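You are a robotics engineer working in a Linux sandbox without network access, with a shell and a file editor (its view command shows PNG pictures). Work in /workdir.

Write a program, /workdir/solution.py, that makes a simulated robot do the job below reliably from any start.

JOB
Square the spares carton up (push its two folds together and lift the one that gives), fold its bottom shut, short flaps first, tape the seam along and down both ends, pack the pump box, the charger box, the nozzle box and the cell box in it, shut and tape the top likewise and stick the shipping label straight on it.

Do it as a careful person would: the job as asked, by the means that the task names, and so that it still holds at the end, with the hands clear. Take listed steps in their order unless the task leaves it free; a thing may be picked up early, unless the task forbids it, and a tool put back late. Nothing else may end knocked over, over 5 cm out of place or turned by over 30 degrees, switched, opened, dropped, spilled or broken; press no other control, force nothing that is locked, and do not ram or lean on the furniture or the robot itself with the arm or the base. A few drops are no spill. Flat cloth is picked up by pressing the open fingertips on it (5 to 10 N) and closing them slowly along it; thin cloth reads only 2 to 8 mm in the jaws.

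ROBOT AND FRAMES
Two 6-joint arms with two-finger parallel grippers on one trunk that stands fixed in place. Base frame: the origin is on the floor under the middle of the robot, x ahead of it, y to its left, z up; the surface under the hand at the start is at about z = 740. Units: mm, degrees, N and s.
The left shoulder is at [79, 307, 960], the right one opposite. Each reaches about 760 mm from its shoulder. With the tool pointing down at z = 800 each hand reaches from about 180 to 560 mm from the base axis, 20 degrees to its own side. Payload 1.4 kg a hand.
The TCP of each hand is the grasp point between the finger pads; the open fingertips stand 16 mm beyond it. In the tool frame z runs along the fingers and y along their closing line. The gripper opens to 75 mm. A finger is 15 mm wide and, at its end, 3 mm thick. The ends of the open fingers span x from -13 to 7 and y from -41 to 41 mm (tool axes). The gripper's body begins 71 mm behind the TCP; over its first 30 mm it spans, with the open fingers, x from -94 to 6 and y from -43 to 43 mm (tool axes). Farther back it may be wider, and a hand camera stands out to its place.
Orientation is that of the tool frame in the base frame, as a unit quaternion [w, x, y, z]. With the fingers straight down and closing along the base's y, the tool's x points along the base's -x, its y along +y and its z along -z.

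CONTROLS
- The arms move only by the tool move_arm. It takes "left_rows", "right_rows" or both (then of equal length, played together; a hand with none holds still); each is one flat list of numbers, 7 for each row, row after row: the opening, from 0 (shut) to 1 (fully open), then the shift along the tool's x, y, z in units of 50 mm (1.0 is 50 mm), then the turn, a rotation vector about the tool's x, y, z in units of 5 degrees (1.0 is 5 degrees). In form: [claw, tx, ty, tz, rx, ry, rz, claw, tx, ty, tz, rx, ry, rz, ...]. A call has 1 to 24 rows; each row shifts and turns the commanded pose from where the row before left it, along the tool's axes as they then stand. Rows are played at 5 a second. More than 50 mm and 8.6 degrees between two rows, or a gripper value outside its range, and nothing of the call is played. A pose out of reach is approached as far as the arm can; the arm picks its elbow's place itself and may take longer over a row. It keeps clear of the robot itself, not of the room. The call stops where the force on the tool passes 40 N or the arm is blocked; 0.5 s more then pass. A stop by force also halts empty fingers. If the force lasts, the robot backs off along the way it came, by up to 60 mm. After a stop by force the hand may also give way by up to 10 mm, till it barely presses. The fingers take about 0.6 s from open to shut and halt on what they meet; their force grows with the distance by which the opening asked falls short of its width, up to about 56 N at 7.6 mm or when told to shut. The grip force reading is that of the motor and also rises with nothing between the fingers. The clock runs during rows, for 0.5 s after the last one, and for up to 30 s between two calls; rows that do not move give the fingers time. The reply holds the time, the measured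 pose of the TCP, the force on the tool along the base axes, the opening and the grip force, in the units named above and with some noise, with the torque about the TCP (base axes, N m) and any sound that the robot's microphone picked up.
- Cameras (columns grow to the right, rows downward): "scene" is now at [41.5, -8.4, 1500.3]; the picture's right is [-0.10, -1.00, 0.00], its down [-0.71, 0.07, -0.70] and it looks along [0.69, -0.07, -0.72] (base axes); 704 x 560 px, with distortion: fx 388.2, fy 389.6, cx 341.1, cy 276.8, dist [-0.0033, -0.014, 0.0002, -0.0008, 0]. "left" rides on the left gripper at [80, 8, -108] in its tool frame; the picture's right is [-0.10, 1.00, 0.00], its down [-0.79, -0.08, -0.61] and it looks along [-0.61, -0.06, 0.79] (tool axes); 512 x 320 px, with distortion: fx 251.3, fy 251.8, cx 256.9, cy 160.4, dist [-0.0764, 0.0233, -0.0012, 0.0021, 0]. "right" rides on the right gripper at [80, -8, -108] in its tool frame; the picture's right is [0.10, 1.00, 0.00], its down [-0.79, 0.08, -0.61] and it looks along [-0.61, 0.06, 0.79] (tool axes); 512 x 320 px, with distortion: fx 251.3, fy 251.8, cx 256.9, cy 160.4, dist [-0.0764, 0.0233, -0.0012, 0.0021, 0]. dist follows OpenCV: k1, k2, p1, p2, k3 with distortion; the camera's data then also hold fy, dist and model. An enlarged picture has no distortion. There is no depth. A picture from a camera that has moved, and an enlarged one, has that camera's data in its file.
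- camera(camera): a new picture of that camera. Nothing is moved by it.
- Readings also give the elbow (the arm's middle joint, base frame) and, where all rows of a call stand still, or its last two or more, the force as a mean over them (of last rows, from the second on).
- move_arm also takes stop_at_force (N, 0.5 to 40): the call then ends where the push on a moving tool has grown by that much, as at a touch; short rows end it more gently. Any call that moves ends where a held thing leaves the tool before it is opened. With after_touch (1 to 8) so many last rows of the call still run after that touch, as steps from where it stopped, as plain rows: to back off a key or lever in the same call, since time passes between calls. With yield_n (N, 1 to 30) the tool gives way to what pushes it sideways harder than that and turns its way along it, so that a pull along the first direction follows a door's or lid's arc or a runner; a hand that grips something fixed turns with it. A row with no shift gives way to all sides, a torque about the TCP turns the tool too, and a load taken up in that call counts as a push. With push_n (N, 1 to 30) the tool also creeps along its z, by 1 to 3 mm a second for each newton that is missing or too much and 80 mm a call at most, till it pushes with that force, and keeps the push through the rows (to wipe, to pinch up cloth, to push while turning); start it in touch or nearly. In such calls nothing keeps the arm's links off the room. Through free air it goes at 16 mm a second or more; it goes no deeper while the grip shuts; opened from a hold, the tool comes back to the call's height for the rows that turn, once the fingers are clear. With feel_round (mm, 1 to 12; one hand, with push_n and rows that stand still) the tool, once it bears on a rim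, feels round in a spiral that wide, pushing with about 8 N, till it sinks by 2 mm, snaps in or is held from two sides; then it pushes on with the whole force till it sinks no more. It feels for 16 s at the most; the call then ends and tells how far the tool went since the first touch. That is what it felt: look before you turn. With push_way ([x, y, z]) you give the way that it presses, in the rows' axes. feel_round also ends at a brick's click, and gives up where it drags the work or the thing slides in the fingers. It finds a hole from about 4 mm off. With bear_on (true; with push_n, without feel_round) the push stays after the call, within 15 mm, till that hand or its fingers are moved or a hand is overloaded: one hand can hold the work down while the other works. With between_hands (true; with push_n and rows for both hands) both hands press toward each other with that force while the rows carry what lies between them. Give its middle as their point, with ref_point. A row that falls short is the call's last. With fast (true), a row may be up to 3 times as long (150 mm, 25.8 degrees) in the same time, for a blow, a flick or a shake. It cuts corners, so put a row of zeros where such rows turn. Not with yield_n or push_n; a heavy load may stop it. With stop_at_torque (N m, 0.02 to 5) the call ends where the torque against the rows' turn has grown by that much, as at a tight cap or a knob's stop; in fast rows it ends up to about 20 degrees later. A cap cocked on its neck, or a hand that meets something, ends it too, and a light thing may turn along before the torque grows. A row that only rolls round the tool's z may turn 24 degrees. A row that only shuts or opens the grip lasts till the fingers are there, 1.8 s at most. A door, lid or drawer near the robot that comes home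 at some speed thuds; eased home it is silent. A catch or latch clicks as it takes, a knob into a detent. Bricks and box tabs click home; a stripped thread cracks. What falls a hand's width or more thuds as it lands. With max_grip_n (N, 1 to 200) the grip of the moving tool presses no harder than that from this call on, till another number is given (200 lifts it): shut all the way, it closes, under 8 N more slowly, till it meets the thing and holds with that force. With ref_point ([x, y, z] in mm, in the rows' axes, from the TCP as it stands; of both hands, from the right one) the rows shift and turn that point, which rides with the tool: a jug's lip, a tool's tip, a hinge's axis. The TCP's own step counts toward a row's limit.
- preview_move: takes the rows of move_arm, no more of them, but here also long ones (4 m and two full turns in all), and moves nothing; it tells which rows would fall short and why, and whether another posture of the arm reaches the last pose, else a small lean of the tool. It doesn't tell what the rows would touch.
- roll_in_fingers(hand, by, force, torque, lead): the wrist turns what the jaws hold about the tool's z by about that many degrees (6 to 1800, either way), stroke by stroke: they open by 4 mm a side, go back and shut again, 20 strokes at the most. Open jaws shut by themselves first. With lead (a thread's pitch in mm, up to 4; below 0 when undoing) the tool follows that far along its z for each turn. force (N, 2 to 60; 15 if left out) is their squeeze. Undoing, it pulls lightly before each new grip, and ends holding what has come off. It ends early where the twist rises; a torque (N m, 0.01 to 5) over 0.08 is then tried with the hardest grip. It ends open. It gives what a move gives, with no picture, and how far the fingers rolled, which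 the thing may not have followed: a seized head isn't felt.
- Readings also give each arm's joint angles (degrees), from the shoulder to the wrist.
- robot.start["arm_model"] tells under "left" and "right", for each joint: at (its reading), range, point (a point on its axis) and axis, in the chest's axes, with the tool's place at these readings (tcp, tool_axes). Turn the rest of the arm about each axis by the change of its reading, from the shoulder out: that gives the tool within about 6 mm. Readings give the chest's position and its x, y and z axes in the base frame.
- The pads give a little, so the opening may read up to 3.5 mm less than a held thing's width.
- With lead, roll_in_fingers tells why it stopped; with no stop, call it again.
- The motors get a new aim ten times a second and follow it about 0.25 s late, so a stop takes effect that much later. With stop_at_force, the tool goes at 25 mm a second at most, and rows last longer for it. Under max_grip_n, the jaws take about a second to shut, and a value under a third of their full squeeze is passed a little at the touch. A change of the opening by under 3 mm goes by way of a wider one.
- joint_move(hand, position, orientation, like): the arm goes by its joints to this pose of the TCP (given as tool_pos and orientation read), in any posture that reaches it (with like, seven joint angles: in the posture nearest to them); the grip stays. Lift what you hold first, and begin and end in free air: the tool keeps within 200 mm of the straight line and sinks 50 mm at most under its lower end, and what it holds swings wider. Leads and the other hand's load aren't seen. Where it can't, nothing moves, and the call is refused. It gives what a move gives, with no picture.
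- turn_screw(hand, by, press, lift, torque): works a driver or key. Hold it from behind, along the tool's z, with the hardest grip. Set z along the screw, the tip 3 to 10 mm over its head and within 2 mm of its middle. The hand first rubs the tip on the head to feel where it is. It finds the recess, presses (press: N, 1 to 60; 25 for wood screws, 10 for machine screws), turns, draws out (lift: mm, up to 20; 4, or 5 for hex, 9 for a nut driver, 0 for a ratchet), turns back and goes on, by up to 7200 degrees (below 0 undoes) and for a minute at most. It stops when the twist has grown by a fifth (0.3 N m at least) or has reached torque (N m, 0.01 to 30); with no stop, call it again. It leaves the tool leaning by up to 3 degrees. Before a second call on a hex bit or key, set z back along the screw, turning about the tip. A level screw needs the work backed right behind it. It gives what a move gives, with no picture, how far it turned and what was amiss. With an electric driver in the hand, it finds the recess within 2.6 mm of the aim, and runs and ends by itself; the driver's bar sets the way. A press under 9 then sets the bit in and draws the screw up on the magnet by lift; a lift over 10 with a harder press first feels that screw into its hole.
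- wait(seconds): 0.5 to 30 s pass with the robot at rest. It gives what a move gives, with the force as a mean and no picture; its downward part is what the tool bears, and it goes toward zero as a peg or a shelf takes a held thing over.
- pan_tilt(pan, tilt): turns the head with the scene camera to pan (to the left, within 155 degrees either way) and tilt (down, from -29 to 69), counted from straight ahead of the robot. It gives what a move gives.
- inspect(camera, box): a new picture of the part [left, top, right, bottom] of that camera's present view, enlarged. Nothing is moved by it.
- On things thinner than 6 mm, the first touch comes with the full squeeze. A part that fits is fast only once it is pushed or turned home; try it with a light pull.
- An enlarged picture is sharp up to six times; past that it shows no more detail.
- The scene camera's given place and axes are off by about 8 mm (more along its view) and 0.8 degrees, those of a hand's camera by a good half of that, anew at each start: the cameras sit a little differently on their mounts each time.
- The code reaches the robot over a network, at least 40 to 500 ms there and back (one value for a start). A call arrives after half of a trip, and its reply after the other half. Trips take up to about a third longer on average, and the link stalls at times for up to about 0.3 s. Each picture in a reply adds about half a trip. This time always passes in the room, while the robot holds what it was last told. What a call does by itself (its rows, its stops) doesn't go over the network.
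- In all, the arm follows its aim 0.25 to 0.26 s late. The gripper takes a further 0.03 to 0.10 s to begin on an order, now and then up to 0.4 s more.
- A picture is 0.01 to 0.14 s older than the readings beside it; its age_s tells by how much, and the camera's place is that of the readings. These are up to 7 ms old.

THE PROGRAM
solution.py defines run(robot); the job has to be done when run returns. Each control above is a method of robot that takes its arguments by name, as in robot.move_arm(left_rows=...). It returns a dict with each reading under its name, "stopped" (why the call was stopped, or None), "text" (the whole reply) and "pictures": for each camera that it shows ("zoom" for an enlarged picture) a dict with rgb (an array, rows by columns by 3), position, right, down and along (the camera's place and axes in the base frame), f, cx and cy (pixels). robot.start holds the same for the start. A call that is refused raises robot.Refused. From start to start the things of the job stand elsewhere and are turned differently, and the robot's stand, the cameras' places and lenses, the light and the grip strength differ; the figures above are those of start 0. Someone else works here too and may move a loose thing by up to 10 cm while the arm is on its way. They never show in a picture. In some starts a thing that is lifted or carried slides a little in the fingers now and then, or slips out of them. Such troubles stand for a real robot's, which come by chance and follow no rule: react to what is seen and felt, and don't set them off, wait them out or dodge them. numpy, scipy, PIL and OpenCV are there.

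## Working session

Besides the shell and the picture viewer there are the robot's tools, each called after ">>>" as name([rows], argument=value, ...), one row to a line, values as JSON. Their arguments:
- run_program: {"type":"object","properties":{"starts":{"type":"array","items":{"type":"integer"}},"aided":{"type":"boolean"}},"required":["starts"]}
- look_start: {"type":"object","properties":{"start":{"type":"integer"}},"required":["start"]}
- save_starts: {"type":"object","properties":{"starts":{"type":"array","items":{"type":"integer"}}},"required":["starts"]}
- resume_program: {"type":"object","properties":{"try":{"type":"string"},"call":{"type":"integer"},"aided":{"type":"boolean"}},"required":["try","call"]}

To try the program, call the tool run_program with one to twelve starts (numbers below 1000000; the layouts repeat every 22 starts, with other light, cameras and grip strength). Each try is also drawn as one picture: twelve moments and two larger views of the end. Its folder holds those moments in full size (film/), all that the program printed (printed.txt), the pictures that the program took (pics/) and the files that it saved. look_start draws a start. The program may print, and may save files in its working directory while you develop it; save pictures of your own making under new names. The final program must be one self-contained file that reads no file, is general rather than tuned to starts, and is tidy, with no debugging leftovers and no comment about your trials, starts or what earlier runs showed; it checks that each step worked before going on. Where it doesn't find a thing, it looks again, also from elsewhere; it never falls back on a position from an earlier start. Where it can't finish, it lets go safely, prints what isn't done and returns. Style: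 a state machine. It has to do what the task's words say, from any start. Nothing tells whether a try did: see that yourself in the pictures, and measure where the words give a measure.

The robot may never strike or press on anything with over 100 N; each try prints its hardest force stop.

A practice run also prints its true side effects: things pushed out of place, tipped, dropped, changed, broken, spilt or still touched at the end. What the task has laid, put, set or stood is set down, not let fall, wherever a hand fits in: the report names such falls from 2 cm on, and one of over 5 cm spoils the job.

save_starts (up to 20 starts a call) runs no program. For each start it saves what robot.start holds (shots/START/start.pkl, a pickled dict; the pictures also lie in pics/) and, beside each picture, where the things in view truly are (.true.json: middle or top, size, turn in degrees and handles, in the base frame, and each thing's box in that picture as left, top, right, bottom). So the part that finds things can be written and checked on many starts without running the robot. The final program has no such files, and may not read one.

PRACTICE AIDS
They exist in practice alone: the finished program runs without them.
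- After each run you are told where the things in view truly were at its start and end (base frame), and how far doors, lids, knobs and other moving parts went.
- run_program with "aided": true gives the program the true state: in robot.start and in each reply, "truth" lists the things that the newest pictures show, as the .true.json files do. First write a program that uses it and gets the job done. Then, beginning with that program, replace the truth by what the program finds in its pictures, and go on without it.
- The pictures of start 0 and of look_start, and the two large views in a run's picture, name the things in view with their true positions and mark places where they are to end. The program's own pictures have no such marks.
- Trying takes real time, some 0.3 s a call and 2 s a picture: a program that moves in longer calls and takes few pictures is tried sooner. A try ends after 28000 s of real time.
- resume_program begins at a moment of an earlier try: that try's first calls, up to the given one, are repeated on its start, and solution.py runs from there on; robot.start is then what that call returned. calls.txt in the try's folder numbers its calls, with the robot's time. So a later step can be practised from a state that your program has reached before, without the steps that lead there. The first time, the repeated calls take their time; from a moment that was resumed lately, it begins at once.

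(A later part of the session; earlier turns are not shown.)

```bash
cd /workdir/dev; for f in e4 e5 e8 e11 e12 e13 e14 e15 e16 e19; do echo "#### $f"; cat $f.py; done; cat t9.py; python3 t9.py
```

```text
#### e4
RESUME=('015_start18',29)
RL=frame([0.3,-0.45,-0.85],y=[0,1,0]);RR=frame([0.2,0.55,-0.85],y=[0,1,0])
def cs(t): return math.cos(math.radians(t)),math.sin(math.radians(t))
def run(robot):
    b=Bot(robot)
    X=398;yl=61-80;yr=-349-80
    b.go('right',*at('right',[X,-400,900],RR,0))
    b.go('left',*at('left',[X,yl,743],RL,0),step=10);tr(b)
    A=lambda p:aim(-65,p,90)
    print(ik('left',tcp_for([X,yl,745],A(32)),A(32)),ik('left',tcp_for([X,yl,790],A(15)),A(15)))
    b.go('left',*at('left',[X,yl+15,830],RL,0));b.jgo('left',*at('left',[X,yl+15,830],A(35),0));b.go('left',*at('left',[X,yl,746],A(35),0));tr(b)
    def arc(t,r=158): return V(X,yr+170-r*math.cos(math.radians(t)),744+r*math.sin(math.radians(t)))
    b.go('right',*at('right',arc(30,200),RR,0));b.go('right',*at('right',arc(20,165),RR,0))
    def sweep(a,c): b.play({'right':[at('right',arc(t),RR,0) for t in list(np.linspace(a,c,int(abs(a-c)/4)+1))+[c]*3]});print(wrench(b,'right'),end='');tr(b,c)
    sweep(20,60);sweep(60,90);sweep(90,100);b.cam('scene');sweep(100,110)
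    for t,z,p in ((118,765,25),(126,785,15),(134,800,12),(142,810,12)):
        glide(b,{'left':at('left',[X,yl,z],A(p),0),'right':at('right',arc(t),RR,0)},n=5,hold=3);print(wrench(b,'right'),end='');tr(b,t)
    b.cam('scene')
    sweep(142,50);b.wait(5);tr(b)
    b.cam('scene')
    b.save()
#### e5
RESUME=('021_start18',50)
def run(robot):
    b=Bot(robot)
    C=V(425,-150,829);Y=rz(9);RR=aim(60,35,50);w=0.65
    def cmds(C,Y,a,F,gap=0):
        n=Y[:,1]
        return {'left':ff('left',C+n*(122+gap),Y@pinch_R(35+a),-F*n,w),'right':ff('right',C-n*(122+gap),RR,F*n,0)}
    b.go('left',b.cmd['left'][0]+V(0,30,70))
    c=cmds(C+V(0,0,60),Y,0,0,50);b.jgo2(c['left'],c['right'])
    glide(b,cmds(C,Y,0,0,20));glide(b,cmds(C,Y,0,7),n=6);b.tips();tr2(b);b.cam('scene')
    for a in (0,15,30,45,60,75,90):
        c,s=cs(a);C=V(400,-150,740+137*s+87*c+25);Y=rz(9*(1-a/90))
        glide(b,cmds(C,Y,a,7),n=4);print(wrench(b,'left'),wrench(b,'right'),end='');tr2(b,a)
    b.cam('scene')
    glide(b,cmds(C-V(0,0,30),Y,90,7),n=6);tr2(b)
    glide(b,cmds(C-V(0,0,30),Y,90,0,30),n=6);b.cam('scene');tr2(b)
    b.save()
#### e8
RESUME=('026_start18',102)
def run(robot):
    b=Bot(robot)
    C=V(434,-156,923);Y=rz(5);ex,ey=Y[:,0],Y[:,1]
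    A=frame([0.25,-0.85,-0.45],x=[0,0,-1]);B=frame([0.28,-0.28,-0.92],x=[0,1,0])
    b.jgo('left',*at('left',C+ey*155+UP*62,A,0))
    fold(b,'left',C+ey*121+ex*8,-ey,lambda p:blend(A,B,(p-10)/100),(0,15,30,45,60,75,90,105,120,130,135),0.22,lambda p:62 if p<80 else 55,show=False);tr2(b)
    b.go('left',*at('left',C+ey*65+UP*5,B,0));b.go('left',*at('left',C+ey*90+UP*110,frame([0.45,-0.5,-0.74],x=[0,1,0]),0));tr2(b)
    b.go('right',b.cmd['right'][0]+V(0,-30,30));b.cam('scene');tr2(b)
    C,psi,ex,ey=pose_true(b,927);print(C,psi)
    S=aim(-10,25,60)
    b.jgo('left',*at('left',C-ex*150+ey*150+UP*90,S,0));b.go('left',*at('left',C-ex*115-ey*35-UP*20,S,0));b.go('left',*at('left',C-ex*88-ey*35-UP*20,S,0),step=8);tr2(b)
    R0_=frame([0.42,0.3,-0.85],x=[0,-1,0]);R1=frame([0.1,0.4,-0.9],x=[0,-1,0]);H=C+ex*85-ey*45
    print(ik('right',tcp_for(H+UP*100,R0_),R0_))
    b.go('right',b.cmd['right'][0]+V(0,-30,130));b.jgo('right',*at('right',H+UP*100+ex*22,R0_,0));b.go('right',*at('right',H+UP*72+ex*15,R0_,0));b.cam('scene')
    fold(b,'right',H,-ex,lambda p:blend(R0_,R1,(p-10)/60),(0,10,20,30,45,60,75,90),0.3,lambda p:72 if p<50 else 60)
    c=b.cam('scene');zoom_at(b,C,260,c)
    b.save()
#### e11
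RESUME=('029_start18',169)
def run(robot):
    b=Bot(robot)
    C=V(433,-165.5,923);Y=rz(4.7);ex,ey=Y[:,0],Y[:,1]
    H=C-ey*121;d=ey;R=jaw_R(d,ex,25,15)
    b.jgo('right',*jaw_at('right',H+d*60+UP*70,R,d,75));b.go('right',*jaw_at('right',H+d*60+UP*15,R,d,75));tr2(b)
    for s,z,w in ((58,0,70),(52,-17,62),(42,-30,50),(34,-34,42)):
        glide(b,{'right':jaw_at('right',H+d*s+UP*z,R,d,w,V(0,0,-3))},n=3);tr2(b,w)
    glide(b,{'right':jaw_at('right',H+d*21-UP*36,R,d,26)[:2]+(0,)},n=5,max_grip_n=10);b.wait(6);tr2(b);b.show('',['right'])
    c=b.cam('scene');zoom_at(b,H,200,c)
    glide(b,{'right':jaw_at('right',H+d*45-UP*25,R,d,60)},n=4,max_grip_n=200);glide(b,{'right':jaw_at('right',H+d*60+UP*70,R,d,75)});tr2(b)
    C,psi,ex,ey=pose_true(b,927);print(C,psi)
    R0_=frame([0.3,0.3,-0.9],x=[0,-1,0]);R1=frame([0.1,0.4,-0.9],x=[0,-1,0]);H=C+ex*85-ey*25
    b.go('right',b.cmd['right'][0]+V(0,-40,40),claw=0);b.jgo('right',*at('right',H+UP*100+ex*22,R0_,0));b.go('right',*at('right',H+UP*72+ex*15,R0_,0))
    S=aim(-30,25,60)
    b.go('left',b.cmd['left'][0]+V(-110,20,0));b.jgo('left',*at('left',C-ex*130+ey*150,S,0));b.go('left',*at('left',C-ex*115-ey*25-UP*20,S,0));b.go('left',*at('left',C-ex*89-ey*25-UP*20,S,0),step=8);tr2(b)
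    fold(b,'right',H,-ex,lambda p:blend(R0_,R1,(p-10)/60),(0,10,20,30,45,60,75,90),0.3,lambda p:72 if p<50 else 60)
    c=b.cam('scene');zoom_at(b,C,260,c)
    b.save()
#### e12
RESUME=('030_start18',188)
def run(robot):
    b=Bot(robot)
    C=V(427,-163,927);Y=rz(9);ex,ey=Y[:,0],Y[:,1]
    R0_=frame([0.3,0.3,-0.9],x=[0,-1,0]);R1=frame([0.0,0.55,-0.83],x=[0,-1,0]);H=C+ex*86-ey*25;S=aim(-30,25,60)
    for phi in (0,8,16,26,38,50,62,76,90):
        c,s=cs(phi);u=-ex*s+UP*c;n=-ex*c-UP*s;r=72 if phi<60 else 62;F=n*0.5/r*1000*min(1,phi/25)
        glide(b,{'right':ff('right',H+u*r-n*6,blend(R0_,R1,(phi-5)/50),F,0),'left':ff('left',C-ex*89-ey*25-UP*20,S,-ex*(F@ex),0)},n=3,hold=1)
        print(tip(b,'right'),wrench(b,'right'),end='');tr2(b,phi)
    C,psi,ex,ey=pose_true(b,927);print(C,psi)
    P=C+ex*27-ey*45
    glide(b,{'right':ff('right',P,R1,-UP*11,0),'left':at('left',C-ex*120-ey*15-UP*20,S,0)});tr2(b)
    Rf=frame(-ey*0.6-UP*0.8,y=ex);Rf=Rf if Rf[:,0]@ey>0 else frame(Rf[:,2],y=-ex)
    RL=lambda phi:rot(ey,-50*(1-phi/90))@Rf
    H=C-ex*86+ey*80
    b.go('left',*at('left',C-ex*130+ey*80,S,0));b.jgo('left',*at('left',H-ex*25+UP*70,RL(0),0))
    for phi in (0,8,16,26,38,50,62,76,90):
        c,s=cs(phi);u=ex*s+UP*c;n=ex*c-UP*s;r=72 if phi<60 else 62;F=n*0.5/r*1000*min(1,phi/25)
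        glide(b,{'left':ff('left',H+u*r-n*6,RL(phi),F,0),'right':ff('right',P,R1,-UP*11-ex*(F@ex),0)},n=3,hold=1)
        print(tip(b,'left'),wrench(b,'left'),end='');tr2(b,phi)
    c=b.cam('scene');zoom_at(b,C,260,c)
    C,psi,ex,ey=pose_true(b,927);print(C,psi)
    glide(b,{'left':ff('left',C+ey*80+UP*2,Rf,-UP*8,48/75)},n=5);glide(b,{'left':ff('left',C+ey*80+UP*2,Rf,-UP*16,48/75)},n=3);tr2(b)
    b.go('right',*at('right',P-ey*60+UP*90,R1,0));tr2(b);b.tips()
    c=b.cam('scene');zoom_at(b,C,260,c)
    b.save()
#### e13
RESUME=('031_start18',214)
def run(robot):
    b=Bot(robot)
    C=V(438,-161,927);Y=rz(8.5);ex,ey=Y[:,0],Y[:,1];Rf=hold_R(ex,ey)
    b.go('right',b.cmd['right'][0]+V(0,-120,0),aim(0,70,0));sync(b,'right')
    glide(b,{'left':at('left',C+ey*80-ex*50+UP*5,Rf,0.64)});glide(b,{'left':at('left',C+ey*95-ex*30+UP*75,Rf,1)});b.cam('scene');tr2(b)
    C,psi,ex,ey=pose_true(b,927);print(C,psi);Rf=hold_R(ex,ey)
    g=fetch_gun(b)
    P=C+ey*80
    glide(b,{'left':at('left',P+UP*65,Rf,0.8)});glide(b,{'left':ff('left',P+UP*30,Rf,-UP*6,0.8)});glide(b,{'left':ff('left',P+UP*2,Rf,-UP*14,0.8)});tr2(b);b.tips()
    sig=90+psi
    cmd=gun_cmd(g,C-ey*200-UP*30,gun_frame(sig,-75));b.jgo('right',*cmd);gshow(b,g)
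    b.cam('scene')
    def to(y,z,t,F,n=4):
        glide(b,{'right':gun_cmd(g,C+ey*y+UP*z,gun_frame(sig,t),F),'left':ff('left',P+UP*2,Rf,-UP*14-ey*(F@ey),0.8)},n=n,hold=2);gshow(b,g)
    to(-150,-52,-75,0*ey);to(-135,-52,-75,8*ey);b.wait(1.5);to(-135,-30,-75,8*ey);to(-135,-5,-75,8*ey);tr2(b)
    for a in (30,60,90):
        c,s=cs(a);to(-122-13*c,1+13*s,-75+a,8*(ey*c-UP*s))
    c=b.cam('scene');zoom_at(b,C,260,c)
    to(-90,14,15,-8*UP);to(-50,14,15,-8*UP);tr2(b)
    c=b.cam('scene');zoom_at(b,C,260,c);b.cam('left')
    b.save()
#### e14
RESUME=('032_start18',243)
def run(robot):
    b=Bot(robot);g=grasp(1,15,-55)
    C=V(449.5,-157,927);psi=3;Y=rz(psi);ex,ey=Y[:,0],Y[:,1];Rf=hold_R(ex,ey);P=C+ey*80;sig=90+psi
    def to(y,z,t,F,n=4,left=True):
        G={'right':gun_cmd(g,C-ex*6+ey*y+UP*z,gun_frame(sig,t),F)}
        if left: G['left']=ff('left',P+UP*2,Rf,-UP*14-ey*(F@ey),0.8)
        glide(b,G,n=n,hold=2);gshow(b,g)
    to(-133,8,-60,5*ey);to(-128,22,-45,3*ey);to(-112,20,-30,0*ey);to(-108,14,-15,-8*UP)
    c=b.cam('scene');zoom_at(b,C,260,c)
    to(-80,14,0,-8*UP);to(-40,14,0,-8*UP);tr2(b)
    c=b.cam('scene');zoom_at(b,C,260,c);b.cam('left')
    glide(b,{'left':at('left',P+UP*10,Rf,0.8)});glide(b,{'left':at('left',P+UP*60+ey*200,Rf,0.8)});tr2(b)
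    for y in (0,50,100): to(y,14,0,-8*UP,left=False)
    tr2(b);c=b.cam('scene');zoom_at(b,C,260,c);b.cam('left')
    b.save()
#### e15
RESUME=('033_start18',261)
def run(robot):
    b=Bot(robot);g=grasp(1,15,-55)
    C=V(444.5,-154,927);psi=1;Y=rz(psi);ex,ey=Y[:,0],Y[:,1];sig=90+psi
    def to(y,z,t,F=V(0,0,0),n=4):
        glide(b,{'right':gun_cmd(g,C-ex*1+ey*y+UP*z,gun_frame(sig,t),F)},n=n,hold=2);gshow(b,g)
    m,p,R=look_pose('left',V(300,280,830),V(445,-20,890));print(m,p,R[:,2])
    b.go('left',b.cmd['left'][0]+V(-60,120,0));b.jgo('left',p,R,1)
    def see():
        c=b.cam("left");u=c.px(V(445,-20,890))[0];x0=min(max(u[0]-80,0),352);y0=min(max(u[1]-50,0),220);b.zoom("left",[x0,y0,x0+160,y0+100]);tr2(b)
    to(116,14,20,-6*UP);see()
    to(128,12,30,-2*UP);to(136,0,40,-1*UP);to(135,-20,50,-1*UP);see()
    to(134,-45,55,-1*UP);to(134,-65,55,-1*UP);see()
    for t in (45,38,30,22): to(136+(45-t)*0.3,-65,t,-1*UP);see()
    to(200,-40,22);see()
    b.save()
#### e16
RESUME=('034_start18',272)
def run(robot):
    b=Bot(robot);g=grasp(1,15,-55)
    C=V(444.5,-154,927);psi=1;Y=rz(psi);ex,ey=Y[:,0],Y[:,1];sig=90+psi
    def to(y,z,t,F=V(0,0,0),n=4):
        glide(b,{'right':gun_cmd(g,C-ex*1+ey*y+UP*z,gun_frame(sig,t),F)},n=n,hold=2);gshow(b,g,str(V(*b.truth['spares carton left wall']['centre'])))
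    def see():
        c=b.cam("left");u=c.px(V(445,-20,890))[0];x0=min(max(u[0]-80,0),352);y0=min(max(u[1]-50,0),220);b.zoom("left",[x0,y0,x0+160,y0+100])
    to(129,-45,50,-1*UP);see()
    for y,t in ((130,40),(132,30),(134,20),(136,10),(138,0)): to(y,-45,t,-1*UP);see()
    to(138,-55,0,-2*UP);see()
    to(200,-30,10);see()
    b.save()
#### e19
import re
def run(robot):
    b=Bot(robot);rng=np.random.default_rng(1);out=[]
    def rows(h,qs):
        p,R=b.cmd[h];o=[]
        for q in qs:
            P,Q=fk(h,q);o+=[1.0,*map(float,R.T@(P-p)/50),*map(float,rv(R.T@Q)/5)];p,R=P,Q
        return o
    def rnd(h,lo,hi):
        while True:
            P=rng.uniform(lo,hi);R=aim(rng.uniform(-100,30) if h=='left' else rng.uniform(-30,100),rng.uniform(0,80),rng.uniform(-100,100))
            if margin(h,P,R)>8: return ik(h,P,R)
    q0={h:b.q(h) for h in SIDE}
    for i in range(260):
        body=i>=170;a,c=('left','right') if i%2 else ('right','left')
        if body: qa=q0[a];qc=rnd(c,[100,-250,800],[330,250,1200])
        else:
            qa=rnd(a,[300,-150,900],[520,150,1150]);P=fk(a,qa)[0];qc=rnd(c,P-V(200,60,80),P+V(30,60,120))
        A=[q0[a]+(qa-q0[a])*k/6 for k in range(1,7)]+[qa]*18;Cq=[q0[c]]*6+[q0[c]+(qc-q0[c])*k/18 for k in range(1,19)]
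        try: r=robot.preview_move(**{a+'_rows':rows(a,A),c+'_rows':rows(c,Cq)})
        except robot.Refused as e: print(e);continue
        out.append(dict(a=a,c=c,A=A,C=Cq,text=r['text'],keys={k:v for k,v in r.items() if k not in('text','pictures')}))
        if i in(0,1,2,171): print(r['text'][:500])
    pickle.dump(out,open('prev.pkl','wb'))
import json
for s in range(22):
    d={}
    for cam in ('left','right','scene'):
        T=json.load(open(f'/workdir/shots/{s}/pics/000_{cam}.true.json'));T=T['things'] if isinstance(T,dict) else T
        d.update({t['name']:t for t in T})
    f=lambda n:'%4d,%4d,%4d'%(*d[n]['centre'][:2],d[n]['yaw']) if n in d else ' '*14
    print('%2d'%s,f('spares carton'),'|',*[f(n+' box')+' |' for n in('pump','charger','nozzle','cell')],f('shipping label'),'|',f('red tape gun'))
 0  475,-250, -90 |  453,  39, 179 |  632,  42,-110 |  601, -76,-162 |  438, -69,  41 |  715, -40, -90 |               
 1  366, -72, -78 |  389, 134,  94 |  487, 114,-169 |  482, 202, 139 |  303, 222, 156 |  683, 115, -83 |               
 2  475,-200, -90 |  365,  12, -88 |  526, -37,-163 |  481,  88,  75 |  428, -34, -80 |  715,  10, -90 |               
 3  475,-200, -90 |  365,  12, -88 |  609,  28,  12 |  499,  85, 136 |  581, 108, 103 |  715,  10, -90 |               
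 4  346,-161, -79 |  272,  39, -68 |  419, 122, -94 |  417,  27,  23 |  304, 132,   8 |  610, 112,-112 |               
 5  476,-155, -78 |  446,  77,-155 |  613,  42,-143 |  620, 143,-100 |  541, 159, -22 |  789, 113, -88 |               
 6  518,-122, -94 |  439,  80,  39 |  633, 194, -26 |  587,  93,  65 |  483, 203,  35 |  745, 181, -97 |               
 7  485,-156, -90 |  362, 126, -85 |  546, 121, 160 |  429,  11, 168 |  443, 107, 118 |  703, 136,-119 |               
 8  404,-274, -86 |  347, -13,  74 |  539, -60, -71 |  573,  29, 173 |  432, -56,  47 |  731,  32, -89 |               
 9                |  515, -22,  -8 |  648, -14,  31 |  414,  59, -49 |  587,  92,-128 |  773,  66, -94 |               
10                |  433, 227,-172 |  617, 149, 107 |  447,  84, -84 |  374,  46,  -9 |  708, 193, -88 |               
11  446, -67, -93 |  380, 151, -86 |  372, 266, 177 |  568, 101,  37 |  487, 194, -74 |  677, 198, -91 |               
12  497, -66, -93 |  363, 169, -81 |  581, 155, 156 |  454, 225,  50 |  429, 115, -75 |  714, 208, -80 |               
13  475,-150, -90 |  458,  46,-168 |  600, 108, -92 |  491, 140,-174 |  398, 154, 172 |  715,  60, -90 |               
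14                |  415,  69, -79 |  602,  46, 127 |  491,  30,  74 |  488, 152,  69 |  715,  60, -90 |               
15  475,-200, -90 |  365,  12, -88 |  568, 108,  78 |  623,   2, -68 |  437,  34, 118 |  715,  10, -90 |               
16  475,-200, -90 |  369,  65,  38 |  505, 108,  38 |  580, -51,   1 |  604,  51,-140 |  715,  10, -90 |               
17  328,-101, -90 |  280, 138,-121 |  456,  62, 167 |  468, 203, 171 |  380, 177,  54 |  609, 188, -85 |               
18  425, -50, -90 |  311, 191,  59 |  534, 256,  55 |  419, 256, 120 |  472, 149,-112 |  665, 160, -90 |               
19  425,-200, -90 |  318, 107, 148 |  556, -24,-179 |  468,  -1, -90 |  390,  12, -95 |  665,  10, -90 |               
20  476,-236, -88 |  367, -11, -69 |  395,  98, -12 |  549,  91, 108 |  529, -37,-131 |  654,  93, -99 |               
21  525,-100, -90 |  388, 175, -94 |  671, 106,-120 |  568, 151,  22 |  504,  62, 119 |  765, 110, -90 |               
```

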